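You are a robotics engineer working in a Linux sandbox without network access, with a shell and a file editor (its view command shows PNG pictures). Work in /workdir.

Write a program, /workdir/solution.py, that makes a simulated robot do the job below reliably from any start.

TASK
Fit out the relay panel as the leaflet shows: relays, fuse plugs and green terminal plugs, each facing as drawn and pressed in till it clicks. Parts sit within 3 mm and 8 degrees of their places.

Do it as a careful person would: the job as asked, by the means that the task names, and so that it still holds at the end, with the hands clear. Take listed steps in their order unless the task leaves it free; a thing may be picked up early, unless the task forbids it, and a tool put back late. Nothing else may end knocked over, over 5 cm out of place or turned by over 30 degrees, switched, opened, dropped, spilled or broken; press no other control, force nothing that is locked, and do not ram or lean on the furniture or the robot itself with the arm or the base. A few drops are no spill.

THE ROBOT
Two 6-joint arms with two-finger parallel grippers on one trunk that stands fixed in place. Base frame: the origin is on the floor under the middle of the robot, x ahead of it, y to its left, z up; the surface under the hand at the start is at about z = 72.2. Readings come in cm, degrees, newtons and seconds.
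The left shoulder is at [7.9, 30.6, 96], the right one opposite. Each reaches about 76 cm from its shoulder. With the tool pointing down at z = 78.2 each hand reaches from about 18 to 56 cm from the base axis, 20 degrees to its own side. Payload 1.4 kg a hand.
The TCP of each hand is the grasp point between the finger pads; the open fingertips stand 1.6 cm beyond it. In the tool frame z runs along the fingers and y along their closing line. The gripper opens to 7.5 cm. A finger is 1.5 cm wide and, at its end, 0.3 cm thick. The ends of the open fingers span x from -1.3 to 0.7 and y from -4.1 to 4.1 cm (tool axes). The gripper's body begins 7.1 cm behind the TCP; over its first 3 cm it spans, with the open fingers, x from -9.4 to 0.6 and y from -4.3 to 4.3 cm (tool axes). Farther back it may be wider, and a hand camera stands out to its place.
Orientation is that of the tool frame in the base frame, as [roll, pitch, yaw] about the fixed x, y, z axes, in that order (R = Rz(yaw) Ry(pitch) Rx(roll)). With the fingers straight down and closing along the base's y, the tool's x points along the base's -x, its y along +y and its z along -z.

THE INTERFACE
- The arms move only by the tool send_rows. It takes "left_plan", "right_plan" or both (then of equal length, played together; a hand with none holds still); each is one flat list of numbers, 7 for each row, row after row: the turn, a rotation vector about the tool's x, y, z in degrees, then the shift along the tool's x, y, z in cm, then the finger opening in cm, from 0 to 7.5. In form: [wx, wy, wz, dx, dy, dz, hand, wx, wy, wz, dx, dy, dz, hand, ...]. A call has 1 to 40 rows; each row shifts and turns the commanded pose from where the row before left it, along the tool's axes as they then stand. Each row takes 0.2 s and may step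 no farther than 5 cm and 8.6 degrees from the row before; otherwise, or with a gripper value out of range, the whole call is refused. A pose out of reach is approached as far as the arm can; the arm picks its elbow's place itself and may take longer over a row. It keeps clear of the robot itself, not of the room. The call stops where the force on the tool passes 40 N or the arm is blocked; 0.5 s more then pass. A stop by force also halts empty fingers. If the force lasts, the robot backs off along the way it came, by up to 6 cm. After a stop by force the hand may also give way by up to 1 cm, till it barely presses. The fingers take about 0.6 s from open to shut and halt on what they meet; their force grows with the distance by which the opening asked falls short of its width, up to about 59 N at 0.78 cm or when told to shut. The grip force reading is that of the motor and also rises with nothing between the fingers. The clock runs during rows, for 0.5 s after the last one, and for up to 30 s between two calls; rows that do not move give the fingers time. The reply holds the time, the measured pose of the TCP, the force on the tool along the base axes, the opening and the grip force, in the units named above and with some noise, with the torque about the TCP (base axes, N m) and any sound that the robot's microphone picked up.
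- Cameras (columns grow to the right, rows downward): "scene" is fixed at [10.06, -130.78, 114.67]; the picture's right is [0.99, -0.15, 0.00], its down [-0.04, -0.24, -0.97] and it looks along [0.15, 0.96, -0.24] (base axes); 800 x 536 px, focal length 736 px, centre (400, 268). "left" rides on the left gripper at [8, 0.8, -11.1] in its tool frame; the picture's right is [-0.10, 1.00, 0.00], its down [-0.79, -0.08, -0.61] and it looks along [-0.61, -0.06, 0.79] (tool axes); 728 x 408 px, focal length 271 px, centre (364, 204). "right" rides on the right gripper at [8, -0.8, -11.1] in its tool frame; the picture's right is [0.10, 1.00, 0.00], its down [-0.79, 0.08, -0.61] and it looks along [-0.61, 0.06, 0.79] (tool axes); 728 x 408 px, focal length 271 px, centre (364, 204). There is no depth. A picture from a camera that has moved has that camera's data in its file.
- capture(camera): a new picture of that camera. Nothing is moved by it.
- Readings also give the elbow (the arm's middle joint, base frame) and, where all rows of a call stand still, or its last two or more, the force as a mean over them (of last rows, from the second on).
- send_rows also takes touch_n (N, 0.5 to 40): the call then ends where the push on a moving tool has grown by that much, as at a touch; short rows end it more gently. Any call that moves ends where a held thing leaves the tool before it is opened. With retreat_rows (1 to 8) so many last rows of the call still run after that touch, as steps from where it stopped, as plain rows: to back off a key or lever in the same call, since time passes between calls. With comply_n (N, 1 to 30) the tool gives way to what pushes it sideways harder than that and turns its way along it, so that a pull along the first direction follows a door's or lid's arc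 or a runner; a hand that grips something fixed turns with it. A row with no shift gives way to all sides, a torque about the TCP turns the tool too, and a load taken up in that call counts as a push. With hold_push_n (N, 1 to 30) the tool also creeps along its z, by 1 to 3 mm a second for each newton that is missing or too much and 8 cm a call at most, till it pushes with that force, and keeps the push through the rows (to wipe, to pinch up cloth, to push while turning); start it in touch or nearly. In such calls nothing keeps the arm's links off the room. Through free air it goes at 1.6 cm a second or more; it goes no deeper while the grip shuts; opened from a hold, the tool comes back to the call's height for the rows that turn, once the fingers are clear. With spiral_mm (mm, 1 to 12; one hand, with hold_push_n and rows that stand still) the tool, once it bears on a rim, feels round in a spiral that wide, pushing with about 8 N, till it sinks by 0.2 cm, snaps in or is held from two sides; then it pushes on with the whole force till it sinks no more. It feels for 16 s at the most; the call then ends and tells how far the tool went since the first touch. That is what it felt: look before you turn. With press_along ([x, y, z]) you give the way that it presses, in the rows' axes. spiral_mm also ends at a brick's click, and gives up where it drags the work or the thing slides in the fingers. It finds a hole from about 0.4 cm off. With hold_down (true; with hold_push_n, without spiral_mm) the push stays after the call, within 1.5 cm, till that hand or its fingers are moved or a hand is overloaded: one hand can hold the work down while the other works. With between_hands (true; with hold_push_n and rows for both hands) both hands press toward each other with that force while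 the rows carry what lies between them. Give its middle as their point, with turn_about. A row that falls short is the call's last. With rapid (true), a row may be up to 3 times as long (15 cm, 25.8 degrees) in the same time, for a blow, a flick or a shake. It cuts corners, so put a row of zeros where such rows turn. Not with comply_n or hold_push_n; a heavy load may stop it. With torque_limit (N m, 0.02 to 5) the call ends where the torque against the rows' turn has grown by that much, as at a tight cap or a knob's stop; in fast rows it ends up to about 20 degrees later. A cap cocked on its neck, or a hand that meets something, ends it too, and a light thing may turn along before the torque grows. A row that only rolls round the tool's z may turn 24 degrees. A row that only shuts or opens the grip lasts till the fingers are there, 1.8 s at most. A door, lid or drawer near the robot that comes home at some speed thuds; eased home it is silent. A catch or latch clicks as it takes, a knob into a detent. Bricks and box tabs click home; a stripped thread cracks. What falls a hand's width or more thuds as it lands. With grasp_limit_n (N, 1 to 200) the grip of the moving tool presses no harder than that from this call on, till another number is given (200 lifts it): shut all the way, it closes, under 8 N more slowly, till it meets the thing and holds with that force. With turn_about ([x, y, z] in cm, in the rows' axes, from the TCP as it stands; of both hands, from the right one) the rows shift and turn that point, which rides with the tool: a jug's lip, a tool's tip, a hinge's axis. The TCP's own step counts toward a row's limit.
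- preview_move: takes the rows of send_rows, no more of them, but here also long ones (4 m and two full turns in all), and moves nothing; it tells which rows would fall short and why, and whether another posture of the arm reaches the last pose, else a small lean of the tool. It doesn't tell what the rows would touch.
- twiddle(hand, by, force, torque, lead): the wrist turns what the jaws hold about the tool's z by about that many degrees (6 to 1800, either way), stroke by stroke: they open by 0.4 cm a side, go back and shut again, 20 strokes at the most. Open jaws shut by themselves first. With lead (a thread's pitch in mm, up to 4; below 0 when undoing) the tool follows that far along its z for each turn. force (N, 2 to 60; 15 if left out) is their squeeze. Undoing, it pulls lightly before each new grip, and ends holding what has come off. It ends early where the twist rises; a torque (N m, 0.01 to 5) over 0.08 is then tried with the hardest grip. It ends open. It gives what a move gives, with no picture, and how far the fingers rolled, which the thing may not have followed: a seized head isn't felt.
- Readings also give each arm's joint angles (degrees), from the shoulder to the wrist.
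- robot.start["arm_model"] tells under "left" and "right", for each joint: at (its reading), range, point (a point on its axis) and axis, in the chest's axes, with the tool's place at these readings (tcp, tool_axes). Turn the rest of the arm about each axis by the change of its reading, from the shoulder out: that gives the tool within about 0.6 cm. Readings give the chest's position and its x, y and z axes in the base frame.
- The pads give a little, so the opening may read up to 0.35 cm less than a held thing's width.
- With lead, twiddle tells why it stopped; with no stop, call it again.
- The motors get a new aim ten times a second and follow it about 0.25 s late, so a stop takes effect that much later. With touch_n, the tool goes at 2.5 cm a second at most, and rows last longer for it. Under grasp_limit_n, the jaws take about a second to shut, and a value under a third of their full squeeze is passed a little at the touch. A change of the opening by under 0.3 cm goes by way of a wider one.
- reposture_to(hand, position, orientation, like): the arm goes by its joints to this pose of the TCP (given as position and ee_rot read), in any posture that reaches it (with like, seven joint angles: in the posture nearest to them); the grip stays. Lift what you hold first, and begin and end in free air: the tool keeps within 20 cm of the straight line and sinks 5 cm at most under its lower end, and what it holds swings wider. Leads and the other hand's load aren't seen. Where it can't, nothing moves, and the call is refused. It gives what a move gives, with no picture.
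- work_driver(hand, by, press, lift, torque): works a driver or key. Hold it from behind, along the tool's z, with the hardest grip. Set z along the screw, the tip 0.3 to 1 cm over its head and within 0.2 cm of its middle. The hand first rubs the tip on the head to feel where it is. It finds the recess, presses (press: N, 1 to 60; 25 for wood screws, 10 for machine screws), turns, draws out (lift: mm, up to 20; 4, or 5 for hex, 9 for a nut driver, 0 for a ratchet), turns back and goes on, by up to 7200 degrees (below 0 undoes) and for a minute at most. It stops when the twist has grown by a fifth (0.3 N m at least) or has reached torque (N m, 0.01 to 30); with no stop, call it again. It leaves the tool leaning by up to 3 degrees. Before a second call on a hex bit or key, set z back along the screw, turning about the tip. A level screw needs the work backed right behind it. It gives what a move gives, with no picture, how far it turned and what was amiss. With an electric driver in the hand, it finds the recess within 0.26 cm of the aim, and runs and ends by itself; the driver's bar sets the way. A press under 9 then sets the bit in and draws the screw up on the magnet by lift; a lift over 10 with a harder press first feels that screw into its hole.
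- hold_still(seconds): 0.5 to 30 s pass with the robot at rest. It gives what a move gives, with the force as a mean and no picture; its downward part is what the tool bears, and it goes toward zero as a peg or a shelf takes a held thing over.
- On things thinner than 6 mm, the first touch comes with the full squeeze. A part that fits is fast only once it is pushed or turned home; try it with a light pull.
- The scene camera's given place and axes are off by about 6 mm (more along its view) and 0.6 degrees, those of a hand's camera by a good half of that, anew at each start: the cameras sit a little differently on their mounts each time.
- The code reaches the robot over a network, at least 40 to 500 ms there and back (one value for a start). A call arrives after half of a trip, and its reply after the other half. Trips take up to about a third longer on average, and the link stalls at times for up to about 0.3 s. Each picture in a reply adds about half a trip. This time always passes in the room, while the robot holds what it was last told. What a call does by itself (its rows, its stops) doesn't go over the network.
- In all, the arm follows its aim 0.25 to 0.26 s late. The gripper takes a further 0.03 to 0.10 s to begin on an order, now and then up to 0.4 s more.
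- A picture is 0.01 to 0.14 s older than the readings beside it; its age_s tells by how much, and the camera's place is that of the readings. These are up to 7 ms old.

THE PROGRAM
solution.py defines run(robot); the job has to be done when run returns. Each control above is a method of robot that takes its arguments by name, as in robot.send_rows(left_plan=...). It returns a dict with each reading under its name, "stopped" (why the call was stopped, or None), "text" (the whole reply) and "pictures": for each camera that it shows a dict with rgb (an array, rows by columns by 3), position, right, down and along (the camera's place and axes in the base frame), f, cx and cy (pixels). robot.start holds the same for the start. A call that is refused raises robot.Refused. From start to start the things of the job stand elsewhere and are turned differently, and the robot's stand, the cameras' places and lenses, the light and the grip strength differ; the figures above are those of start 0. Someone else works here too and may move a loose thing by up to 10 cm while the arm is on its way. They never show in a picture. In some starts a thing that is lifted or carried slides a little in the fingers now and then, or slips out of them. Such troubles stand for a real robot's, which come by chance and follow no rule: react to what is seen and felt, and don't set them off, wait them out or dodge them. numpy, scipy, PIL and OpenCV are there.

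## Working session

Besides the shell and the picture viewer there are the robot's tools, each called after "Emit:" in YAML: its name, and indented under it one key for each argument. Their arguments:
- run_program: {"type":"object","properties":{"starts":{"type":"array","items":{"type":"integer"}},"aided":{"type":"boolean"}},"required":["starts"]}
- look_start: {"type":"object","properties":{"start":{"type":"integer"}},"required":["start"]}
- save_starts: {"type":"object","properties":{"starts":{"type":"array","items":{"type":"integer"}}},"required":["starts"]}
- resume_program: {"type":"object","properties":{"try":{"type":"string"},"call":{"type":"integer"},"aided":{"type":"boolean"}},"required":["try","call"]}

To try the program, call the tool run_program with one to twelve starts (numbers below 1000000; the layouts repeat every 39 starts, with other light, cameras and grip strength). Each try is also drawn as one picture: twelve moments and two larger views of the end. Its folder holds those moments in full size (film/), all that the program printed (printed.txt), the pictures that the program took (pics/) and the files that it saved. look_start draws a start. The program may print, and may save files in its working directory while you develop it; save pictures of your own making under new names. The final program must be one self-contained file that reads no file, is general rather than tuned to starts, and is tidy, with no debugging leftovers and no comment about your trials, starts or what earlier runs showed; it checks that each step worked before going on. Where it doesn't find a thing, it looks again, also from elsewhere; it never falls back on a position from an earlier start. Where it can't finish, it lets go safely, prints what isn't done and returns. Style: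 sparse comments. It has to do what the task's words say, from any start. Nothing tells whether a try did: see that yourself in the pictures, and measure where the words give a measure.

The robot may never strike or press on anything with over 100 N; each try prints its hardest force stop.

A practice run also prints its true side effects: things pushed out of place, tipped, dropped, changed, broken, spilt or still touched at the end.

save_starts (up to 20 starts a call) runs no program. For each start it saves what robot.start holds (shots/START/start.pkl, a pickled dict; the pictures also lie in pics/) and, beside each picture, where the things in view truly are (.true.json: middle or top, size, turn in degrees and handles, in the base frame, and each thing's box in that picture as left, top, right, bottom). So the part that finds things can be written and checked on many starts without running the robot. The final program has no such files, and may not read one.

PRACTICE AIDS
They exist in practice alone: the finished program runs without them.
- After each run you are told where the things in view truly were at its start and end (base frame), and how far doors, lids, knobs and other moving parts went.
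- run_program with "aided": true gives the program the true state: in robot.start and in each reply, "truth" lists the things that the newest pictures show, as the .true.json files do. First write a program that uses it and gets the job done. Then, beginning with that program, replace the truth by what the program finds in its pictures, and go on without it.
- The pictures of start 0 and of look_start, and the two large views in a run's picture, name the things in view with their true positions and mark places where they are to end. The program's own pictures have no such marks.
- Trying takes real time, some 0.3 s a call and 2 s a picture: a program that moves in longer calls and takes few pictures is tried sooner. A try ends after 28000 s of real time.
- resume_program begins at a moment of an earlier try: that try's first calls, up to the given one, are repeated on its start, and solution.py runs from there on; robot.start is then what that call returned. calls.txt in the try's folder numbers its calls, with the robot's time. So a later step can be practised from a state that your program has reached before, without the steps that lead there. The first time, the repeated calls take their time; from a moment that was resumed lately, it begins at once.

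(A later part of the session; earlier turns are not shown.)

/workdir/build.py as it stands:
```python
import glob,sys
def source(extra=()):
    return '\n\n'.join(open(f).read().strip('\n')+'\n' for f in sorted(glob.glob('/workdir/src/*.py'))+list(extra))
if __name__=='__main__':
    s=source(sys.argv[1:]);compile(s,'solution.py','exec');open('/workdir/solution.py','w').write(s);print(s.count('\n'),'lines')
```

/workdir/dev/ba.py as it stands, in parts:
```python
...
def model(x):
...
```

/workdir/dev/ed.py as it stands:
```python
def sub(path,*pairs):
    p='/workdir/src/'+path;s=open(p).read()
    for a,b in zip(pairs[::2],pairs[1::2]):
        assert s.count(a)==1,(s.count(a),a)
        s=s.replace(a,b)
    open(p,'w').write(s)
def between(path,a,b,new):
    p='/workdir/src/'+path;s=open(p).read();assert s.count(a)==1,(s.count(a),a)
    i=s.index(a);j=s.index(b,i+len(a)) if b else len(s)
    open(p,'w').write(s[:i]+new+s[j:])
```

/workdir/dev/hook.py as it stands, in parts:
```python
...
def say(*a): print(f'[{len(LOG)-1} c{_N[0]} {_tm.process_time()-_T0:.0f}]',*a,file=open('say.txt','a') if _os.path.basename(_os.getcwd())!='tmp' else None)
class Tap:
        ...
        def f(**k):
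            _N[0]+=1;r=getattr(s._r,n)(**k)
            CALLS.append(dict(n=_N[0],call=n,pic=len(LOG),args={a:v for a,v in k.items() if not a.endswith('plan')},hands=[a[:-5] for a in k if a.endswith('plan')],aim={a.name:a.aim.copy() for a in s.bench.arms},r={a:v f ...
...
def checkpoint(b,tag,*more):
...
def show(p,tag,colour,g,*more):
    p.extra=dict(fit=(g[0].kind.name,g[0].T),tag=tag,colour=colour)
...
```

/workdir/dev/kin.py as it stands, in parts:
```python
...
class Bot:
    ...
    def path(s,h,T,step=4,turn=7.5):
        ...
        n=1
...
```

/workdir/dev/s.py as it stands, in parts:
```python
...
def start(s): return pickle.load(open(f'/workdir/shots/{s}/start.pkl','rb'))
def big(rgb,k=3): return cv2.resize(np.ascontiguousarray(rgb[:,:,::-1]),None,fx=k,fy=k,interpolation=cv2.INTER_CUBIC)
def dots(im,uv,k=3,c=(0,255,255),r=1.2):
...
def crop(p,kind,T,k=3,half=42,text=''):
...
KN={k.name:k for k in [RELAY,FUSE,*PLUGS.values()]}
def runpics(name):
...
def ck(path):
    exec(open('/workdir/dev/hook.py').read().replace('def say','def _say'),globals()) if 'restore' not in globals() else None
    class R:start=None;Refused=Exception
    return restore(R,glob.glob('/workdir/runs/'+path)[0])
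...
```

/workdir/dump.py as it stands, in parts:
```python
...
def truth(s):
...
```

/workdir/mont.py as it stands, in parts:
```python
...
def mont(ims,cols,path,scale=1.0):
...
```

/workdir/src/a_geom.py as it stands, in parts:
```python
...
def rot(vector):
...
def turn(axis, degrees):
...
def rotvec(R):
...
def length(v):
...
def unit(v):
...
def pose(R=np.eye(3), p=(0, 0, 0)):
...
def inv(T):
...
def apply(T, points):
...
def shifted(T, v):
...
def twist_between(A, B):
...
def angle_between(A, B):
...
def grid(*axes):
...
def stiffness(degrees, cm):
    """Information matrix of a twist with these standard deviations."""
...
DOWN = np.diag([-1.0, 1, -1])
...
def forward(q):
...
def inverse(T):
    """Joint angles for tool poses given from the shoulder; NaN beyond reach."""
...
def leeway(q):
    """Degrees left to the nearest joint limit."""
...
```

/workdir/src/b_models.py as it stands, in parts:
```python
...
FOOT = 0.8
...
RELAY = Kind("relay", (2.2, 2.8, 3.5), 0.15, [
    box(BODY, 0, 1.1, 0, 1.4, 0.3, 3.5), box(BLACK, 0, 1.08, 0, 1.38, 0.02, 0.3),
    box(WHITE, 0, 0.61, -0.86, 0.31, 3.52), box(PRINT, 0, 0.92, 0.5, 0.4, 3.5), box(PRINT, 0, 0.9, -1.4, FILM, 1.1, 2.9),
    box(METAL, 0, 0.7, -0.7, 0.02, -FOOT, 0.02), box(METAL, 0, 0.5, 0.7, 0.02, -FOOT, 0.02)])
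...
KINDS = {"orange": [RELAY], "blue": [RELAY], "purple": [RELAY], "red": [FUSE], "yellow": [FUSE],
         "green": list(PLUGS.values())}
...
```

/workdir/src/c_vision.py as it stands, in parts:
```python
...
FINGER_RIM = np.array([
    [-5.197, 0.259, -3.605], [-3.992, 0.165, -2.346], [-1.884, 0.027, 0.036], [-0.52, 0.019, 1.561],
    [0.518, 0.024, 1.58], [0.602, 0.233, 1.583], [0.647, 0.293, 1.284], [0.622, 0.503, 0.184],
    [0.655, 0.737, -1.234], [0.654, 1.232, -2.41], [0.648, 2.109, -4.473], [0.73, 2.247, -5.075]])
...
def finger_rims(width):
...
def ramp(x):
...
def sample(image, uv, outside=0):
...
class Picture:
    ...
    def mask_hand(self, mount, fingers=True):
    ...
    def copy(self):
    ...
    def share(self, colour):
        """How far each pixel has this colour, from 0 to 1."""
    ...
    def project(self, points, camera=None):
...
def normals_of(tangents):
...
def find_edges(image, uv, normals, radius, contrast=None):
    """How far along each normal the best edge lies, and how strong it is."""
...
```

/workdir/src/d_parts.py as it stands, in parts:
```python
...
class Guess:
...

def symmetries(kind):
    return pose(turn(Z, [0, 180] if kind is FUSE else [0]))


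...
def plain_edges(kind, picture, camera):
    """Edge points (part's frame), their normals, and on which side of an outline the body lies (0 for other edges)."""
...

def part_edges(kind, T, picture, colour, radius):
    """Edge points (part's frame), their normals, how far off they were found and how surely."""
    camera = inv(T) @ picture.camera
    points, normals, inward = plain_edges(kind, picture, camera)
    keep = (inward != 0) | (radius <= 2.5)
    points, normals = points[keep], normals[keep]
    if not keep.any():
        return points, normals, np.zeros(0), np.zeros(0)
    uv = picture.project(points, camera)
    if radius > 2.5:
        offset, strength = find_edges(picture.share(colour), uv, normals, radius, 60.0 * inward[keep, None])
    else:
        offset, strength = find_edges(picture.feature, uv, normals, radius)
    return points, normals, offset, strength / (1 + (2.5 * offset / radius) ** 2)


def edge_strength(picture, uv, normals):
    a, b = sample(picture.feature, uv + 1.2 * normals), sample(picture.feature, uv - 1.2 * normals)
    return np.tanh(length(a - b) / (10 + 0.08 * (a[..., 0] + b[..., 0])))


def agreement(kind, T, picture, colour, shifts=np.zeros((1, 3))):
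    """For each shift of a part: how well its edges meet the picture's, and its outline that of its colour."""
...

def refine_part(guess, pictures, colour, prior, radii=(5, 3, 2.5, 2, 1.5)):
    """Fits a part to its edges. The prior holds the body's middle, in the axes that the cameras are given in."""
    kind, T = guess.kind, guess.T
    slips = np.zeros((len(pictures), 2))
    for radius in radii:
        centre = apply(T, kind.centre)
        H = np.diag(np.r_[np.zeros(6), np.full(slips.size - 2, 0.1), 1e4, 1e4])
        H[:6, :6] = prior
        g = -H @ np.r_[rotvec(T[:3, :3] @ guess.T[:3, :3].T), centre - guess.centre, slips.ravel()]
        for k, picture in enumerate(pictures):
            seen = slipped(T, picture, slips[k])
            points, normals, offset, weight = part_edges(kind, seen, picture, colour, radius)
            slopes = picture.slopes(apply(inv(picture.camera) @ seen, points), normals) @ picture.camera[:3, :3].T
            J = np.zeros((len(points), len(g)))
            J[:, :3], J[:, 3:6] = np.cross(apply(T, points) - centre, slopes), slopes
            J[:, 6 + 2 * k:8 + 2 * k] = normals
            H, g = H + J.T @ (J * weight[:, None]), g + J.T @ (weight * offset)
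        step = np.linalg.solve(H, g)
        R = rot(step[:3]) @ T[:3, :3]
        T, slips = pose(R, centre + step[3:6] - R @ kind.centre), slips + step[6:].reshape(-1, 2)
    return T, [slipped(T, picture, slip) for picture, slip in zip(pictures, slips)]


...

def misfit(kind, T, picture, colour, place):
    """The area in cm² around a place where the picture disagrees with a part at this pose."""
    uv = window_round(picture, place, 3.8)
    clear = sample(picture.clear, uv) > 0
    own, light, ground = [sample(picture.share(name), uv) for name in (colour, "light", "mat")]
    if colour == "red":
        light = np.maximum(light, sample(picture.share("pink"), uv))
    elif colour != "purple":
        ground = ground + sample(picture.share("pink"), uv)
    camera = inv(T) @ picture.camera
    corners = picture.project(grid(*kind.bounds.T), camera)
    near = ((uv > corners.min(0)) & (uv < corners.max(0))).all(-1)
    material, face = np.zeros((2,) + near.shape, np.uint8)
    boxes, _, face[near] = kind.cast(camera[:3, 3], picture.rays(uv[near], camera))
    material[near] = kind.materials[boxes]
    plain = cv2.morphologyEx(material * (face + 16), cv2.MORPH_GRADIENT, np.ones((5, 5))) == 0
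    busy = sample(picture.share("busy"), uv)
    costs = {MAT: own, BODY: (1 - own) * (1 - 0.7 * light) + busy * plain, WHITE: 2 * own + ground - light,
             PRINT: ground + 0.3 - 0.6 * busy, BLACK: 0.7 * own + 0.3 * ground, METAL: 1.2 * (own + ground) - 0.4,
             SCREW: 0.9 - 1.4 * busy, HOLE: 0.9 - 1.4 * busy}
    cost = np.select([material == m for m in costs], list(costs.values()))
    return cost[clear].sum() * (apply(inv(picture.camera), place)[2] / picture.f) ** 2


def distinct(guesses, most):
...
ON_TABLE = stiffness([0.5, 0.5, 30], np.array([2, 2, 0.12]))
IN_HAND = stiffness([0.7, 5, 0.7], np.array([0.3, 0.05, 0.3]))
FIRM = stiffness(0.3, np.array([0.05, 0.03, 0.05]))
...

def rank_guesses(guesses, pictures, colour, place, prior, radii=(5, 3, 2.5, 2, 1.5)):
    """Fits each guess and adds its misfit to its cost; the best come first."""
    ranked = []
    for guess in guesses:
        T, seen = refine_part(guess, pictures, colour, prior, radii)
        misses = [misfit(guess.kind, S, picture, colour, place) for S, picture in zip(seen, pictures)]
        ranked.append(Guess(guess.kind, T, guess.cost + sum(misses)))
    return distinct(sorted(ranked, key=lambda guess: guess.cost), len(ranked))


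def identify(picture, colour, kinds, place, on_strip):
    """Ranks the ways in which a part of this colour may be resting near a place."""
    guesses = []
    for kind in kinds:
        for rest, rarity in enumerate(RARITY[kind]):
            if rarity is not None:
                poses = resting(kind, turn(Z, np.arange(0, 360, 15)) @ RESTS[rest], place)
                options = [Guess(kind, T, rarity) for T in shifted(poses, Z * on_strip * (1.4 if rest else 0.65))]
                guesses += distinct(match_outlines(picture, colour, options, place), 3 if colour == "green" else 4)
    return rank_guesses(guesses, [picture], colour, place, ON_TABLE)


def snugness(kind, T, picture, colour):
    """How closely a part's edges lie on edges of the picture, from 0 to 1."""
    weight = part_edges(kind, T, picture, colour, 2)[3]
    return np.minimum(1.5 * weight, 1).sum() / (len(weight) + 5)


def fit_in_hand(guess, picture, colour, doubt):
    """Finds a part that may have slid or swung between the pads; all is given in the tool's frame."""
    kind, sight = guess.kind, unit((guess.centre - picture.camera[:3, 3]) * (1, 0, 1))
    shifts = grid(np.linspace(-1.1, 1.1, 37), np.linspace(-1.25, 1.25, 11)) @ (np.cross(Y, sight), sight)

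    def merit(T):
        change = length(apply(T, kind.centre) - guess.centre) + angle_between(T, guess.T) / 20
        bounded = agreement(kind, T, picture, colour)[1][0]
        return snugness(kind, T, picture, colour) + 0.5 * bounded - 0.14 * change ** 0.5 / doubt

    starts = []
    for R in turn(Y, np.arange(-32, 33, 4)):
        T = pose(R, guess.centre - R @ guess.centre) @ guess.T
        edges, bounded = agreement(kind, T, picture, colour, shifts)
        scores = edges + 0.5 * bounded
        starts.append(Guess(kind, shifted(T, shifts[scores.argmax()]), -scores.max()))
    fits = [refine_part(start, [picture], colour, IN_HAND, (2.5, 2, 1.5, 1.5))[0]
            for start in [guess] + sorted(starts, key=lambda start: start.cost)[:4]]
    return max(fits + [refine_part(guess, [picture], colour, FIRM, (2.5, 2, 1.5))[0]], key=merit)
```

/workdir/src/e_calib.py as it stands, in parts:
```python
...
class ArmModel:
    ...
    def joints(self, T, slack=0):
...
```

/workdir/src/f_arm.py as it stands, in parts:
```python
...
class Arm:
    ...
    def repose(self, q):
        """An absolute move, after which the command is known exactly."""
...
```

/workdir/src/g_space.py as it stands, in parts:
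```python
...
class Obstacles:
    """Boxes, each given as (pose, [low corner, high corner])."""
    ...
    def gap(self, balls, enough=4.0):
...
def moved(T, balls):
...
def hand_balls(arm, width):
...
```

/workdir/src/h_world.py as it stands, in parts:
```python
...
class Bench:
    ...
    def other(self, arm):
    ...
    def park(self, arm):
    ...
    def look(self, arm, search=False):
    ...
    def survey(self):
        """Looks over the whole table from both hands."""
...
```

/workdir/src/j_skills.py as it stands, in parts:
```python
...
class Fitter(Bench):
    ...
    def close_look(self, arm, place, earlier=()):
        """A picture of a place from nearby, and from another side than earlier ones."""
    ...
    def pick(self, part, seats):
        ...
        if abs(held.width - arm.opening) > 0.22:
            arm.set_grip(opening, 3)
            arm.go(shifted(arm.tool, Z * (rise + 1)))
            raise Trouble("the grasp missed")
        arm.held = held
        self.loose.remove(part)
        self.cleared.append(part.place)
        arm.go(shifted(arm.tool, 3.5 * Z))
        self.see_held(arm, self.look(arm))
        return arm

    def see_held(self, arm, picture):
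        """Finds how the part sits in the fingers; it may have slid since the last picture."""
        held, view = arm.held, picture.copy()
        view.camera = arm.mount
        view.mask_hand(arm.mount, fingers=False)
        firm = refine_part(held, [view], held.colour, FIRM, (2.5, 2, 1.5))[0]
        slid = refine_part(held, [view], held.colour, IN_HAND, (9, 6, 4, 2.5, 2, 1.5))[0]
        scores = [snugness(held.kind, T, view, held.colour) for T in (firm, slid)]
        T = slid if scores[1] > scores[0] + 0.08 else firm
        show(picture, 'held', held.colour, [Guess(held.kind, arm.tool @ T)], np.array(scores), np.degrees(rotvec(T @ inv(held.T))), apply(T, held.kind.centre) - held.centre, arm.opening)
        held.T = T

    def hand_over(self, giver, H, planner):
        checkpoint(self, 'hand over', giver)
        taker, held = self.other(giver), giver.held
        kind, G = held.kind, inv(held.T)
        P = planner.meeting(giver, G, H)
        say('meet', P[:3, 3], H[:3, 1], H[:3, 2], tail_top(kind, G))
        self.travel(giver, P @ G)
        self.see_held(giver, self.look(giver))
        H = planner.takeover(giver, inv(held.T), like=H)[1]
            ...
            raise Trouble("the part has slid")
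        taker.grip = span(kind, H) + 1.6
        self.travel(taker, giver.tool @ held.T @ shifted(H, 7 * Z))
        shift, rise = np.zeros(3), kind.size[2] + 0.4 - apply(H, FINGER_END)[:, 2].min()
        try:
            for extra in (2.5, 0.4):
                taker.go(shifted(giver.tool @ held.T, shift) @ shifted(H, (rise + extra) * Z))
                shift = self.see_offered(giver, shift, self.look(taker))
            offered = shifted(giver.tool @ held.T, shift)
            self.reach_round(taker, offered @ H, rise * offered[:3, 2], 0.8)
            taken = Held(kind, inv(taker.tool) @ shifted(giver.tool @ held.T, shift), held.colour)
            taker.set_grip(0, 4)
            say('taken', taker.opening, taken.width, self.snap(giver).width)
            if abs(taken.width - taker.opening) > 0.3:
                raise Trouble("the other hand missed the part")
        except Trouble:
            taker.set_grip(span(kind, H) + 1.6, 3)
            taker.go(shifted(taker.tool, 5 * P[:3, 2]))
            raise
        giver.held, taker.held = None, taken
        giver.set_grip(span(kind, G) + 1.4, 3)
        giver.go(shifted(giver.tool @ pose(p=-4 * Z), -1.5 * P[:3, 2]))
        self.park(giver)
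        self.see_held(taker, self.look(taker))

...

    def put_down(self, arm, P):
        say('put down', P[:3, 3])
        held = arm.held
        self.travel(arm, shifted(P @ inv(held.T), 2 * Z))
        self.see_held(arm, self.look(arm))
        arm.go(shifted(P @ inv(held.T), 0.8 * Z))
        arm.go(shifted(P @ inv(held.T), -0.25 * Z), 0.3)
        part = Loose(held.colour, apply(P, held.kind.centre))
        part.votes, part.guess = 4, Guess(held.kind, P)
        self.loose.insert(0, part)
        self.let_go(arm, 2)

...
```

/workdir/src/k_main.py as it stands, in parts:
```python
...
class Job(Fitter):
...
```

```bash
cd /workdir && export OPENBLAS_NUM_THREADS=1 && cat > /tmp/e.py <<'E'
import sys;sys.path[:0]=['/workdir/dev']
from ed import *
between('d_parts.py','def part_edges(','def edge_strength(','''def part_edges(kind, T, picture, colour, radius):
    """Edge points (part's frame), their normals, how far off they were found, how surely, and how sharp they are."""
    camera = inv(T) @ picture.camera
    points, normals, inward = plain_edges(kind, picture, camera)
    keep = (inward != 0) | (radius <= 2.5)
    points, normals, inward = points[keep], normals[keep], inward[keep]
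    if not keep.any():
        return points, normals, *np.zeros((3, 0))
    uv = picture.project(points, camera)
    if radius > 2.5:
        offset, strength = find_edges(picture.share(colour), uv, normals, radius, 60.0 * inward[:, None])
    else:
        offset, strength = np.where(inward, *[find_edges(picture.feature, uv, normals, r) for r in (radius, 3)])
    sure = strength / (1 + (offset * np.where(inward, 2.5 / radius, 0.4)) ** 2)
    return points, normals, offset, sure, np.where(inward, 1, 0.08)


''')
sub('d_parts.py','def refine_part(guess, pictures, colour, prior, radii=(5, 3, 2.5, 2, 1.5)):','def refine_part(guess, picture, colour, prior, radii=(5, 3, 2.5, 2, 1.5), start=None):')
between('d_parts.py','    kind, T = guess.kind, guess.T\n    slips','def misfit(','''    kind, T = guess.kind, guess.T if start is None else start
    for radius in radii:
        centre = apply(T, kind.centre)
        points, normals, offset, sure, sharp = part_edges(kind, T, picture, colour, radius)
        slopes = picture.slopes(apply(inv(picture.camera) @ T, points), normals) @ picture.camera[:3, :3].T
        J = np.c_[np.cross(apply(T, points) - centre, slopes), slopes]
        change = np.r_[rotvec(T[:3, :3] @ guess.T[:3, :3].T), centre - guess.centre]
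        step = np.linalg.solve(prior + J.T * (sure * sharp) @ J, J.T @ (sure * sharp * offset) - prior @ change)
        R = rot(step[:3]) @ T[:3, :3]
        T = pose(R, centre + step[3:] - R @ kind.centre)
    return T


''')
between('d_parts.py','def rank_guesses(','def identify(','''def rank_guesses(guesses, picture, colour, place, prior, radii=(5, 3, 2.5, 2, 1.5)):
    """Fits each guess and adds its misfit to its cost; the best come first."""
    ranked = []
    for guess in guesses:
        T = refine_part(guess, picture, colour, prior, radii)
        ranked.append(Guess(guess.kind, T, guess.cost + misfit(guess.kind, T, picture, colour, place)))
    return distinct(sorted(ranked, key=lambda guess: guess.cost), len(ranked))


''')
sub('d_parts.py','rank_guesses(guesses, [picture], colour, place, ON_TABLE)','rank_guesses(guesses, picture, colour, place, ON_TABLE)',
'IN_HAND = stiffness([0.7, 5, 0.7], np.array([0.3, 0.05, 0.3]))','SLID = stiffness([0.7, 1, 0.7], np.array([0.4, 0.05, 0.4]))\nSWUNG = stiffness([0.7, 8, 0.7], np.array([0.4, 0.05, 0.4]))')
between('d_parts.py','def fit_in_hand(','','''def fit_in_hand(guess, picture, colour, fresh):
    """Finds a part that may have slid or swung between the pads; all is given in the tool's frame."""
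    kind, sight = guess.kind, unit((guess.centre - picture.camera[:3, 3]) * (1, 0, 1))
    shifts = grid(np.linspace(-1.1, 1.1, 37), np.linspace(-1.25, 1.25, 11)) @ (np.cross(Y, sight), sight)

    def best_shift(degrees):
        R = turn(Y, degrees)
        T = pose(R, guess.centre - R @ guess.centre) @ guess.T
        edges, bounded = agreement(kind, T, picture, colour, shifts)
        scores = edges + 0.5 * bounded - 0.05 * length(shifts) - 0.003 * abs(degrees)
        return Guess(kind, shifted(T, shifts[scores.argmax()]), -scores.max())

    def fit(prior, start, cost):
        T = refine_part(guess, picture, colour, prior, (2.5, 2, 1.5, 1.5), start.T)
        cost += 0.05 * length(apply(T, kind.centre) - guess.centre) + (angle_between(T, guess.T) / 70) ** 2
        return Guess(kind, T, cost - snugness(kind, T, picture, colour) - 0.5 * agreement(kind, T, picture, colour)[1][0])

    swung = sorted(map(best_shift, np.arange(-30, 31, 5)), key=cost_of)[:3]
    fits = [fit(FIRM, guess, 0.08 * fresh), fit(SLID, guess, 0.06), fit(SLID, best_shift(0), 0.06)]
    return min(fits + [fit(SWUNG, start, 0.14) for start in swung], key=cost_of).T
''')
sub('d_parts.py','def symmetries(kind):','def cost_of(guess):\n    return guess.cost\n\n\ndef symmetries(kind):','sorted(ranked, key=lambda guess: guess.cost)','sorted(ranked, key=cost_of)')
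E
python3 /tmp/e.py; cat > dev/held.py <<'E'
import sys;sys.path[:0]=['/workdir/dev']
from s import *
np.set_printoptions(precision=2,suppress=True,formatter={'float':lambda x:f'{x:5.2f}'})
L,P=runpics(sys.argv[1]);rng=np.random.default_rng(0);ims=[];last=None
for i,p in enumerate(P):
    if p.e.get('tag')!='held':
        if not p.e['held']:last=None
        continue
    k=KN[p.e['fit'][0]];c=p.e['colour'];tool=p.camera@inv(p.e['mount']);p.camera=p.e['mount'];p.mask_hand(p.camera,False);o=[];t=time.time();fresh=last!=(c,p.e['h'],k)
    if fresh:T0=p.e['held'][0][2];f=apply(T0,-FOOT*Z);print('--',c,np.array([f[0],f[2],np.degrees(np.arctan2(T0[0,2],-T0[2,2]))]))
    for j in range(3):
        R=turn(Y,rng.normal()*8*(j>0));cc=apply(T0,k.centre);g=Guess(k,shifted(pose(R,cc-R@cc)@T0,rng.normal(size=3)*(.3,0,.3)*(j>0)))
        T=fit_in_hand(g,p,c,fresh);f=apply(T,-FOOT*Z);o.append([f[0],f[2],np.degrees(np.arctan2(T[0,2],-T[2,2]))])
        if j==0:ims.append(crop(p,k,T,2.5,48,str(i)));sn=snugness(k,T,p,c);T0=T
    o=np.array(o);print(i,o[0],round(sn,2),np.ptp(o,axis=0) if (np.ptp(o,axis=0)>(.15,.2,5)).any() else '');last=(c,p.e['h'],k);p.cache.clear()
print(round((time.time()-t)/3,2))
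mont(ims[-24:],6,'/workdir/v/a.png')
E
python3 dev/held.py 017
```

```text
-- orange [ 0.86  3.54 -21.29]
26 [ 0.84  3.55 -21.54] 0.65 [ 0.32  0.20  6.72]
27 [ 0.83  3.59 -21.47] 0.73 [ 0.23  0.17  4.06]
28 [ 0.82  3.61 -21.41] 0.67 
-- blue [ 0.98  3.36 -21.43]
33 [ 1.14  3.24 -20.95] 0.54 [ 0.61  0.23 11.98]
34 [ 1.13  3.20 -20.95] 0.57 [ 0.34  0.25  3.66]
35 [ 1.16  3.20 -20.98] 0.6 [ 0.22  0.11  4.27]
36 [ 1.40  3.04 -21.86] 0.53 [ 0.36  0.07  5.98]
-- purple [-0.08  3.49  0.04]
39 [-0.06  3.50  0.62] 0.9 
40 [-0.05  3.47  0.52] 0.86 
41 [-0.02  3.46  0.41] 0.86 
-- orange [ 0.04  3.47 -0.08]
48 [ 0.18  3.52  0.25] 0.91 
49 [ 0.17  3.55  0.42] 0.74 [ 0.43  0.12  9.95]
-- orange [-0.15  3.49  0.45]
52 [-0.16  3.40 -0.97] 0.87 
53 [-0.15  3.41 -1.06] 0.85 
54 [-0.16  3.42 -1.14] 0.85 
55 [-0.16  3.42 -1.19] 0.84 
56 [-0.16  3.42 -1.15] 0.84 
-- blue [-0.24  3.47  0.40]
62 [-0.12  3.38 -0.81] 0.84 
63 [-0.11  3.38 -0.80] 0.73 
-- blue [-0.03  3.62  0.03]
92 [ 0.41  3.35 -1.22] 0.79 
93 [ 0.43  3.33 -1.28] 0.83 
94 [ 0.45  3.30 -1.33] 0.83 
-- yellow [-1.40  1.27 90.35]
97 [-1.18  1.42 90.57] 0.87 [ 0.04  0.34 10.60]
98 [-1.18  1.41 90.60] 0.9 [ 0.24  0.82 21.42]
-- yellow [ 0.09  3.13  0.04]
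102 [-0.73  4.29 -0.04] 0.7 [ 0.22  0.14  6.58]
103 [-0.83  4.47 -0.49] 0.69 
104 [-0.86  4.45 -0.51] 0.81 [ 0.31  0.16  9.14]
105 [-1.31  4.65 -0.67] 0.74 [ 0.18  0.08  5.13]
-- red [-2.13  0.15 121.77]
108 [-2.22  0.67 116.30] 0.8 
109 [-2.22  0.65 116.30] 0.87 
-- red [-0.20  4.12 -0.29]
113 [-0.03  3.87 -0.50] 0.75 [ 0.10  0.18  6.07]
114 [-0.01  3.88 -0.52] 0.79 [ 0.25  0.07  7.60]
115 [-0.02  3.89 -0.54] 0.8 [ 0.16  0.18  8.00]
-- green [-0.88  0.92 89.96]
121 [-1.12  0.88 90.04] 0.68 
122 [-1.13  0.89 90.04] 0.87 
126 [-1.13  0.89 90.05] 0.9 
-- green [ 1.29  3.08 -30.78]
130 [ 1.04  3.68 -30.75] 0.75 [ 0.15  0.07  6.12]
131 [ 1.04  3.67 -30.76] 0.8 [ 0.23  0.27  5.83]
132 [ 1.03  3.67 -30.78] 0.68 [ 1.13  0.67 18.89]
-- green [-0.93  0.95 90.53]
136 [-0.88  1.07 90.19] 0.72 
137 [-0.88  1.05 90.20] 0.86 
-- green [ 0.66  2.95 -21.95]
141 [ 0.52  3.15 -22.36] 0.73 
142 [ 0.51  3.14 -22.38] 0.8 [ 0.36  0.27  9.26]
143 [ 0.51  3.13 -22.36] 0.71 
-- green [-0.56  1.32 68.21]
146 [-0.35  1.10 68.47] 0.84 
147 [-0.33  1.07 68.46] 0.85 [ 0.20  0.16  6.87]
-- green [-0.78  1.11 89.99]
152 [-0.45  1.18 89.87] 0.83 
153 [-0.46  1.20 89.87] 0.9 [ 0.08  0.34  7.86]
-- green [ 0.23  3.06 -12.01]
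157 [-0.05  3.51 -11.82] 0.73 
158 [-0.06  3.50 -11.81] 0.36 [ 0.22  0.19  8.35]
159 [-0.05  3.52 -11.82] 0.4 [ 0.49  0.07 12.94]
0.11
```

```bash
cd /workdir && export OPENBLAS_NUM_THREADS=1 && cat >> src/d_parts.py <<'E'


def finger_agreement(picture, tool, width, shifts):
    """For each shift of the other hand: how well the outline of its nearer finger meets the picture's edges."""
    rim = FINGER_RIM[1:-2]
    corners = np.vstack([rim, rim[4:] * (1, 0, 1), rim[:3] + 0.2 * Y]) + Y * width / 2
    corners = corners * (1, np.sign(apply(inv(tool), picture.camera[:3, 3])[1]), 1)
    hull = corners[cv2.convexHull(picture.project(apply(tool, corners)).astype(np.float32), returnPoints=False)[:, 0]]
    scores = []
    for a, b in zip(hull, np.roll(hull, -1, 0)):
        if max(a[2], b[2]) > -2:
            line = apply(tool, a + unit(b - a) * np.arange(0.05, length(b - a), 0.1)[:, None])
            normal = normals_of(np.diff(picture.project(apply(tool, [a, b])), axis=0))
            uv = picture.project(line + shifts[:, None])
            tint = length(sample(picture.feature, uv - 2.5 * normal)[..., 1:])
            scores.append(edge_strength(picture, uv, normal) * ramp((9 - tint) / 8) * sample(picture.clear, uv))
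    return np.hstack(scores).mean(1)
E
cat > /tmp/t.py <<'E'
import sys;sys.path[:0]=['/workdir/dev']
from s import *
np.set_printoptions(precision=2)
L,P=runpics('017');ims=[]
def inhand(i):
    p=P[i].copy();k=KN[p.e['fit'][0]];p.camera=p.e['mount'];p.mask_hand(p.camera,False);return k,fit_in_hand(Guess(k,p.e['held'][0][2]),p,p.e['colour'],True)
for g,i,t in ((97,101,102),(108,112,113),(121,129,130),(136,140,141),(152,156,157)):
    k,Tg=inhand(g);_,Tt=inhand(t);p=P[i];p.camera=p.e['mount'];tool=Tg@inv(Tt);w=P[t].width
    ray=unit(apply(Tg,k.centre)-apply(tool,P[t].e['mount'][:3,3]));d=np.linspace(-1.2,1.2,49)
    s=finger_agreement(p,tool,w,d[:,None]*ray);print(i,d[s.argmax()],s[::3])
    G=grid(np.linspace(-.5,.5,21),np.linspace(-.5,.5,21),(0,));s=finger_agreement(p,tool,w,G@p.camera[:3,:3].T);print(G[s.argmax()],s.max())
    im=big(p.raw,3)
    for r in finger_rims(w):dots(im,p.project(apply(tool,np.vstack([np.linspace(a,b,6) for a,b in zip(r,r[1:])]))),3)
    ims.append(im[3*120:3*280,3*300:3*460])
mont(ims,3,'/workdir/v/a.png')
E
python3 /tmp/t.py
```

```text
101 0.0 [0.15 0.14 0.12 0.12 0.1  0.06 0.06 0.37 0.58 0.52 0.31 0.26 0.31 0.19 0.17 0.03 0.02]
[0.  0.2 0. ] 0.7778996
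112 0.6499999999999999 [0.08 0.15 0.1  0.1  0.08 0.06 0.06 0.07 0.11 0.35 0.6  0.63 0.71 0.47 0.05 0.06 0.06]
[ 0.35 -0.1   0.  ] 0.7563875
129 0.09999999999999987 [0.11 0.09 0.08 0.11 0.11 0.3  0.42 0.47 0.52 0.5  0.12 0.19 0.16 0.13 0.17 0.11 0.04]
[-0.05  0.15  0.  ] 0.7453334
140 0.050000000000000044 [0.08 0.09 0.08 0.1  0.08 0.13 0.3  0.31 0.56 0.44 0.05 0.03 0.12 0.13 0.13 0.08 0.02]
[-0.05  0.05  0.  ] 0.63083994
156 -0.30000000000000004 [0.08 0.07 0.07 0.1  0.13 0.23 0.54 0.48 0.49 0.24 0.17 0.14 0.13 0.11 0.04 0.04 0.03]
[0.05 0.1  0.  ] 0.63832694
```

View /workdir/v/a.png

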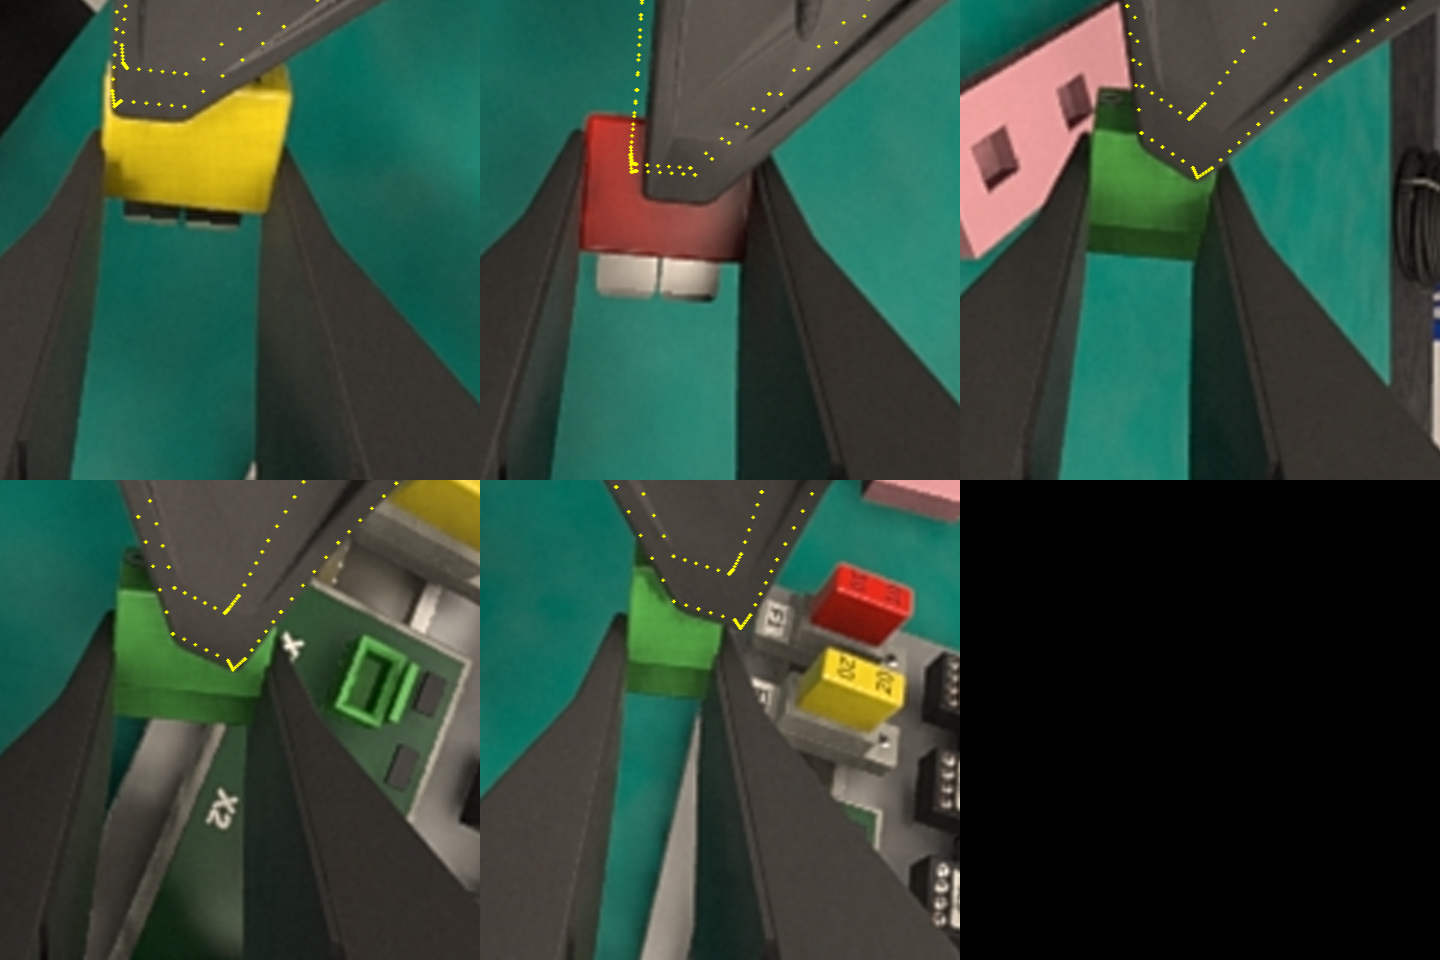

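```bash
cd /workdir && export OPENBLAS_NUM_THREADS=1 && cat > /tmp/e.py <<'E'
import sys;sys.path[:0]=['/workdir/dev']
from ed import *
sub('d_parts.py','''    """Edge points (part's frame), their normals, how far off they were found, how surely, and how sharp they are."""''','''    """What plain_edges gives, and how far off and how surely each edge point was found."""''',
'return points, normals, *np.zeros((3, 0))','return points, normals, inward, np.zeros(0), np.zeros(0)',
'''    sure = strength / (1 + (offset * np.where(inward, 2.5 / radius, 0.4)) ** 2)
    return points, normals, offset, sure, np.where(inward, 1, 0.08)''','''    return points, normals, inward, offset, strength / (1 + (offset * np.where(inward, 2.5 / radius, 0.4)) ** 2)''',
'part_edges(kind, T, picture, colour, 2)[3]','part_edges(kind, T, picture, colour, 2)[4]')
between('d_parts.py','def refine_part(','def misfit(','''def edge_terms(kind, T, picture, colour, radius, play):
    """Normal equations for a part's turn and shift; its outline may look swollen, and displaced by some pixels of play."""
    points, normals, inward, offset, sure = part_edges(kind, T, picture, colour, radius)
    slopes = picture.slopes(apply(inv(picture.camera) @ T, points), normals) @ picture.camera[:3, :3].T
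    J = np.c_[np.cross((points - kind.centre) @ T[:3, :3].T, slopes), slopes, offset, inward, normals]
    H = J.T * (sure * np.where(inward, 1, 0.08)) @ J + np.diag([0] * 7 + [16, play ** -2, play ** -2])
    return H[:6, :7] - H[:6, 7:] @ np.linalg.solve(H[7:, 7:], H[7:, :7])


def refine_part(guess, pictures, colour, prior, radii=(5, 3, 2.5, 2, 1.5), start=None):
    """Fits a part to its edges, placed as in the last picture. The prior is in the axes that the cameras are given in."""
    kind, T = guess.kind, guess.T if start is None else start
    for radius in radii:
        terms = sum(edge_terms(kind, T, p, colour, radius, 0.01 if p is pictures[-1] else 1.5) for p in pictures)
        centre = apply(T, kind.centre)
        change = np.r_[rotvec(T[:3, :3] @ guess.T[:3, :3].T), centre - guess.centre]
        step = np.linalg.solve(prior + terms[:, :6], terms[:, 6] - prior @ change)
        R = rot(step[:3]) @ T[:3, :3]
        T = pose(R, centre + step[3:] - R @ kind.centre)
    return T


''')
between('d_parts.py','def rank_guesses(','def identify(','''def rank_guesses(guesses, pictures, colour, place, prior, radii=(5, 3, 2.5, 2, 1.5)):
    """Fits each guess and adds its misfit to its cost; the best come first."""
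    ranked = []
    for guess in guesses:
        T = refine_part(guess, pictures, colour, prior, radii)
        ranked.append(Guess(guess.kind, T, guess.cost + sum(misfit(guess.kind, T, p, colour, place) for p in pictures)))
    return distinct(sorted(ranked, key=cost_of), len(ranked))


''')
sub('d_parts.py','rank_guesses(guesses, picture, colour, place, ON_TABLE)','rank_guesses(guesses, [picture], colour, place, ON_TABLE)','refine_part(guess, picture, colour, prior, (2.5','refine_part(guess, [picture], colour, prior, (2.5')
between('j_skills.py','    def see_held(','    def hand_over(','''    def see_held(self, arm, picture, fresh=False):
        """Finds how the part sits in the fingers; it may have slid since the last picture."""
        held, view = arm.held, picture.copy()
        view.camera = arm.mount
        view.mask_hand(arm.mount, fingers=False)
        T = fit_in_hand(held, view, held.colour, fresh)
        show(picture, 'held', held.colour, [Guess(held.kind, arm.tool @ T)], round(snugness(held.kind, T, view, held.colour), 2), np.degrees(rotvec(T @ inv(held.T))), apply(T, held.kind.centre) - held.centre, arm.opening)
        held.T = T

''')
sub('j_skills.py','''        self.see_held(arm, self.look(arm))
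        return arm''','''        self.see_held(arm, self.look(arm), fresh=True)''','self.see_held(taker, self.look(taker))','self.see_held(taker, self.look(taker), fresh=True)',
'''            offered = shifted(giver.tool @ held.T, shift)
''','''            shift = self.see_taker(giver, shift)
            offered = shifted(giver.tool @ held.T, shift)
''','''    def put_down(self, arm, P):''','''    def see_taker(self, giver, shift):
        """Corrects that shift along the taking hand's line of sight, by where the giving hand sees its finger."""
        taker, picture = self.other(giver), self.look(giver)
        tool, centre = shifted(taker.tool, -shift), apply(giver.tool, giver.held.centre)
        sight = unit(centre - apply(tool, taker.mount[:3, 3]))
        steps = grid(np.linspace(-1.5, 1.5, 61), np.linspace(-0.4, 0.4, 17))
        scores = finger_agreement(picture, tool, taker.opening, steps @ (sight, unit(np.cross(sight, centre - picture.camera[:3, 3]))))
        best = (scores - 0.05 * length(steps)).argmax()
        say('taker seen', steps[best], scores[best])
        return shift - sight * steps[best, 0] * (scores[best] > 0.4)

    def put_down(self, arm, P):''')
E
python3 /tmp/e.py; python3 dev/held.py 017 | sed -n '23,48p'
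cat > dev/collect.py <<'E'
def probes(job,robot):
    rng=np.random.default_rng(0);out=[]
    for arm in job.arms:
        job.park(arm);arm.repose(arm.q);n=0
        while n<90:
            R=turn(Z,rng.uniform(-180,180))@DOWN@turn(X,rng.uniform(-25,25))@turn(Y,rng.uniform(-50,35));T=pose(R,np.c_[np.arange(33,13.9,-.5),np.full(39,rng.uniform(-15,55)*arm.side),np.full(39,rng.uniform(73,86))])
            q=inverse(shifted(T,-arm.model.shoulder));ok=np.cumprod(leeway(q)>3).astype(bool);T=T[ok]
            st=Obstacles([(pose(p=arm.model.shoulder*(1,0,1)),[(-30,-45,-11.5),(9.5,45,-6)])])
            if len(T)<6 or st.gap(moved(T[-1],hand_balls(arm,4)))>-.5:continue
            n+=1;w=float(rng.choice([2.5,4.5,7.5]));A=np.concatenate([shifted(forward(arm.aim),arm.model.shoulder)[None],T]);s=twist_between(A[:-1],A[1:])
            try:r=robot.preview_move(**{arm.name+'_plan':np.c_[np.degrees(s[:,:3]),s[:,3:],np.full(len(s),w)].ravel().tolist()})
            except robot.Refused as e:print(e);continue
            out.append((arm.name,T,w,r['text']))
    _pk.dump(out,open('probes.pkl','wb'))
def _run(robot):
    job=Job(robot)
    for arm in job.arms:arm.repose(arm.model.joints(arm.rest))
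    job.survey();checkpoint(job,'survey')
    for part in list(job.loose):
        say('loose',part.colour,part.place,part.votes)
    for arm in job.arms:
        for part in sorted(job.loose,key=lambda p:p.place[1]):
            if (part.place[1]<0)!=(arm.side<0):continue
            ps=[]
            try:
                for k in range(1 if KINDS[part.colour][0] is RELAY else 3):
                    ps.append(job.close_look(arm,part.place,ps));ps[-1].extra=dict(tag='close',colour=part.colour,place=part.place.copy(),votes=part.votes)
            except Trouble as t:say('TROUBLE',t,part.colour)
        job.park(arm)
    if abs(robot.start['left_position'][0]-PROBE_X)<.3:probes(job,robot)
E
python3 - <<'E'
import sys;sys.path[:0]=['/workdir/dev']
from s import *
for s_ in (13,22,27,33,1,9,2):print(s_,start(s_)['left_position'],[(t['name'][:10],t['centre'],t['tilt']) for t in truth(s_) if t['name'].endswith(('relay','plug')) and (min(abs(t['tilt']-a) for a in(0,90,180))>3 or 'banana' in t['name'])])
print([(s_,t['centre']) for s_ in range(39) for t in truth(s_) if 'banana' in t['name']])
open('/workdir/dev/collect.py','a').write(f"PROBE_X={start(13)['left_position'][0]}\n")
E
python3 build.py dev/hook.py dev/collect.py
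```

```text
-- blue [-0.24  3.47  0.40]
62 [-0.06  3.31 -0.87] 0.82 
63 [-0.05  3.31 -0.83] 0.73 
-- blue [-0.03  3.62  0.03]
92 [ 0.45  3.29 -1.27] 0.8 
93 [ 0.46  3.28 -1.33] 0.82 
94 [ 0.48  3.27 -1.37] 0.83 
-- yellow [-1.40  1.27 90.35]
97 [-1.16  1.38 90.58] 0.86 [ 0.02  0.25 10.62]
98 [-1.16  1.38 90.60] 0.89 [ 0.02  0.21  5.93]
-- yellow [ 0.09  3.13  0.04]
102 [-0.52  3.98 -0.20] 0.65 [ 0.30  0.36  6.73]
103 [-0.77  4.37 -0.60] 0.71 
104 [-0.79  4.37 -0.62] 0.8 [ 0.33  0.17  9.15]
105 [-1.24  4.53 -0.75] 0.73 [ 0.18  0.08  5.13]
-- red [-2.13  0.15 121.77]
108 [-2.19  0.63 116.24] 0.8 
109 [-2.20  0.62 116.25] 0.88 
-- red [-0.20  4.12 -0.29]
113 [ 0.03  3.77 -0.44] 0.74 [ 0.07  0.21  6.17]
114 [ 0.04  3.77 -0.46] 0.8 [ 0.24  0.03  7.68]
115 [ 0.04  3.78 -0.48] 0.79 [ 0.14  0.17  8.00]
-- green [-0.88  0.92 89.96]
121 [-1.10  0.86 90.02] 0.68 
122 [-1.11  0.86 90.03] 0.87 
126 [-1.11  0.87 90.04] 0.9 
13 [37.37, 44.74, 95.02] [('red fuse p', [48.6, -34.6, 73.3], 109)]
22 [28.65, 42.81, 99.63] [('red fuse p', [52.5, -24.3, 73.3], 108)]
27 [36.77, 45.68, 95.16] [('five way t', [38.8, -29.0, 73.1], 43), ('banana plu', [64.9, 27.4, 72.6], 0)]
33 [32.38, 52.91, 95.15] [('five way t', [45.6, -19.5, 73.5], 8)]
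1 [33.48, 51.0, 95.06] []
9 [32.77, 51.88, 94.89] []
2 [30.76, 24.98, 98.68] []
[(5, [64.9, 22.4, 72.6]), (6, [71.2, 33.1, 72.6]), (24, [66.2, 23.1, 72.6]), (27, [64.9, 27.4, 72.6]), (28, [66.2, 33.1, 72.6])]
2047 lines
```

Emit:
run_program:
  starts: [13,61,105,150,157,204,236]

```text
start 13: the simulator could not run this start; take another

start 61: the program ran to its end; ended at 223 s after 104 calls; force stops 0; side effects: none; picture: runs/018_start61/film.png
truly, at the start (base frame, cm): relay panel middle [49.5, -8.0, 74.2], turned -90.0 degrees; orange relay middle [33.7, 23.1, 74.4], turned -142.0 degrees; blue relay middle [47.5, 32.8, 75.1], turned -86.0 degrees; blue relay middle [37.6, 2.0, 74.4], turned -162.0 degrees; orange relay middle [59.1, 13.2, 74.4], turned -34.0 degrees; purple relay middle [30.6, 15.2, 74.4], turned -138.0 degrees; red fuse plug middle [52.5, -24.3, 73.3], turned -60.0 degrees; yellow fuse plug middle [35.1, -5.6, 72.8], turned -28.0 degrees; three way terminal plug middle [58.8, -22.8, 73.0], turned -153.0 degrees; five way terminal plug middle [58.7, -31.2, 73.0], turned -12.0 degrees; four way terminal plug middle [57.1, -41.6, 73.0], turned 72.0 degrees; relay strip middle [48.2, 22.4, 72.9], turned -86.0 degrees; plug strip middle [42.5, -34.5, 72.9], turned -90.0 degrees; fuse strip middle [52.9, -30.9, 72.9], turned -87.0 degrees
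truly, at the end (base frame, cm): relay panel middle [49.5, -8.0, 74.2], turned -90.0 degrees; orange relay middle [33.7, 23.1, 74.4], turned -142.0 degrees; blue relay middle [47.5, 32.8, 75.1], turned -86.0 degrees; blue relay middle [37.6, 2.0, 74.4], turned -162.0 degrees; orange relay middle [59.1, 13.2, 74.4], turned -34.0 degrees; purple relay middle [30.6, 15.2, 74.4], turned -138.0 degrees; red fuse plug middle [52.5, -24.3, 73.3], turned -60.0 degrees; yellow fuse plug middle [35.1, -5.6, 72.8], turned -28.0 degrees; three way terminal plug middle [58.8, -22.8, 73.0], turned -153.0 degrees; four way terminal plug middle [57.1, -41.6, 73.0], turned 72.0 degrees; plug strip middle [42.5, -34.5, 72.9], turned -90.0 degrees; fuse strip middle [52.9, -30.9, 72.9], turned -87.0 degrees; relay strip middle [48.2, 22.4, 72.9], turned -86.0 degrees

start 105: the simulator could not run this start; take another

start 150: the simulator could not run this start; take another

start 157: the program ran to its end; ended at 204 s after 98 calls; force stops 0; side effects: none; picture: runs/018_start157/film.png
truly, at the start (base frame, cm): relay panel middle [61.3, 3.4, 74.2], turned -94.0 degrees; orange relay middle [47.7, 6.7, 74.4], turned 130.0 degrees; blue relay middle [51.4, 45.7, 75.1], turned -89.0 degrees; blue relay middle [64.7, 28.0, 74.4], turned -94.0 degrees; orange relay middle [42.0, 6.3, 74.4], turned -143.0 degrees; purple relay middle [42.9, 18.4, 74.4], turned 149.0 degrees; red fuse plug middle [65.0, -35.7, 72.8], turned 124.0 degrees; yellow fuse plug middle [41.9, -2.7, 72.8], turned 22.0 degrees; three way terminal plug middle [41.7, -18.8, 73.0], turned 107.0 degrees; five way terminal plug middle [68.9, -28.8, 73.0], turned -95.0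 degrees; four way terminal plug middle [47.2, -22.6, 73.0], turned 22.0 degrees; relay strip middle [51.6, 35.3, 72.9], turned -89.0 degrees; plug strip middle [52.5, -24.5, 72.9], turned -90.0 degrees
truly, at the end (base frame, cm): relay panel middle [61.3, 3.4, 74.2], turned -94.0 degrees; orange relay middle [47.7, 6.7, 74.4], turned 130.0 degrees; blue relay middle [51.4, 45.7, 75.1], turned -89.0 degrees; blue relay middle [64.7, 28.0, 74.4], turned -94.0 degrees; orange relay middle [42.0, 6.3, 74.4], turned -143.0 degrees; purple relay middle [42.9, 18.4, 74.4], turned 149.0 degrees; red fuse plug middle [65.0, -35.7, 72.8], turned 124.0 degrees; yellow fuse plug middle [41.9, -2.7, 72.8], turned 22.0 degrees; three way terminal plug middle [41.7, -18.8, 73.0], turned 107.0 degrees; five way terminal plug middle [68.9, -28.8, 73.0], turned -95.0 degrees; four way terminal plug middle [47.2, -22.6, 73.0], turned 22.0 degrees; relay strip middle [51.6, 35.3, 72.9], turned -89.0 degrees; plug strip middle [52.5, -24.5, 72.9], turned -90.0 degrees

start 204: the program ran to its end; ended at 209 s after 110 calls; force stops 0; side effects: none; picture: runs/018_start204/film.png
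truly, at the start (base frame, cm): relay panel middle [49.5, 2.0, 74.2], turned -90.0 degrees; orange relay middle [62.2, 17.7, 74.4], turned -80.0 degrees; blue relay middle [41.8, 44.7, 75.1], turned -85.0 degrees; blue relay middle [32.9, 20.9, 74.4], turned 8.0 degrees; orange relay middle [37.8, 17.2, 74.4], turned 153.0 degrees; purple relay middle [56.9, 25.1, 74.4], turned 78.0 degrees; red fuse plug middle [49.7, -37.6, 72.8], turned -4.0 degrees; yellow fuse plug middle [33.8, 11.2, 72.8], turned -16.0 degrees; three way terminal plug middle [36.5, -16.8, 73.0], turned 162.0 degrees; five way terminal plug middle [35.6, -0.2, 73.0], turned 88.0 degrees; four way terminal plug middle [36.6, -14.3, 73.0], turned 82.0 degrees; plug strip middle [42.5, -24.5, 72.9], turned -90.0 degrees; fuse strip middle [53.5, -21.5, 72.9], turned -90.0 degrees; relay strip middle [42.7, 34.3, 72.9], turned -85.0 degrees; leaflet middle [74.3, -7.8, 85.5], turned -103.0 degrees
truly, at the end (base frame, cm): relay panel middle [50.1, 6.6, 74.2], turned -89.0 degrees; orange relay middle [62.2, 17.7, 74.4], turned -80.0 degrees; blue relay middle [41.8, 44.7, 75.1], turned -85.0 degrees; blue relay middle [32.9, 20.9, 74.4], turned 8.0 degrees; orange relay middle [37.8, 17.2, 74.4], turned 153.0 degrees; purple relay middle [56.9, 25.1, 74.4], turned 78.0 degrees; red fuse plug middle [49.7, -37.6, 72.8], turned -4.0 degrees; yellow fuse plug middle [33.8, 11.2, 72.8], turned -16.0 degrees; three way terminal plug middle [36.5, -16.8, 73.0], turned 162.0 degrees; five way terminal plug middle [35.6, -0.2, 73.0], turned 88.0 degrees; four way terminal plug middle [36.6, -14.3, 73.0], turned 82.0 degrees; relay strip middle [42.7, 34.3, 72.9], turned -85.0 degrees; plug strip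 middle [42.5, -24.5, 72.9], turned -90.0 degrees; fuse strip middle [53.5, -21.5, 72.9], turned -90.0 degrees

start 236: the simulator could not run this start; take another
```

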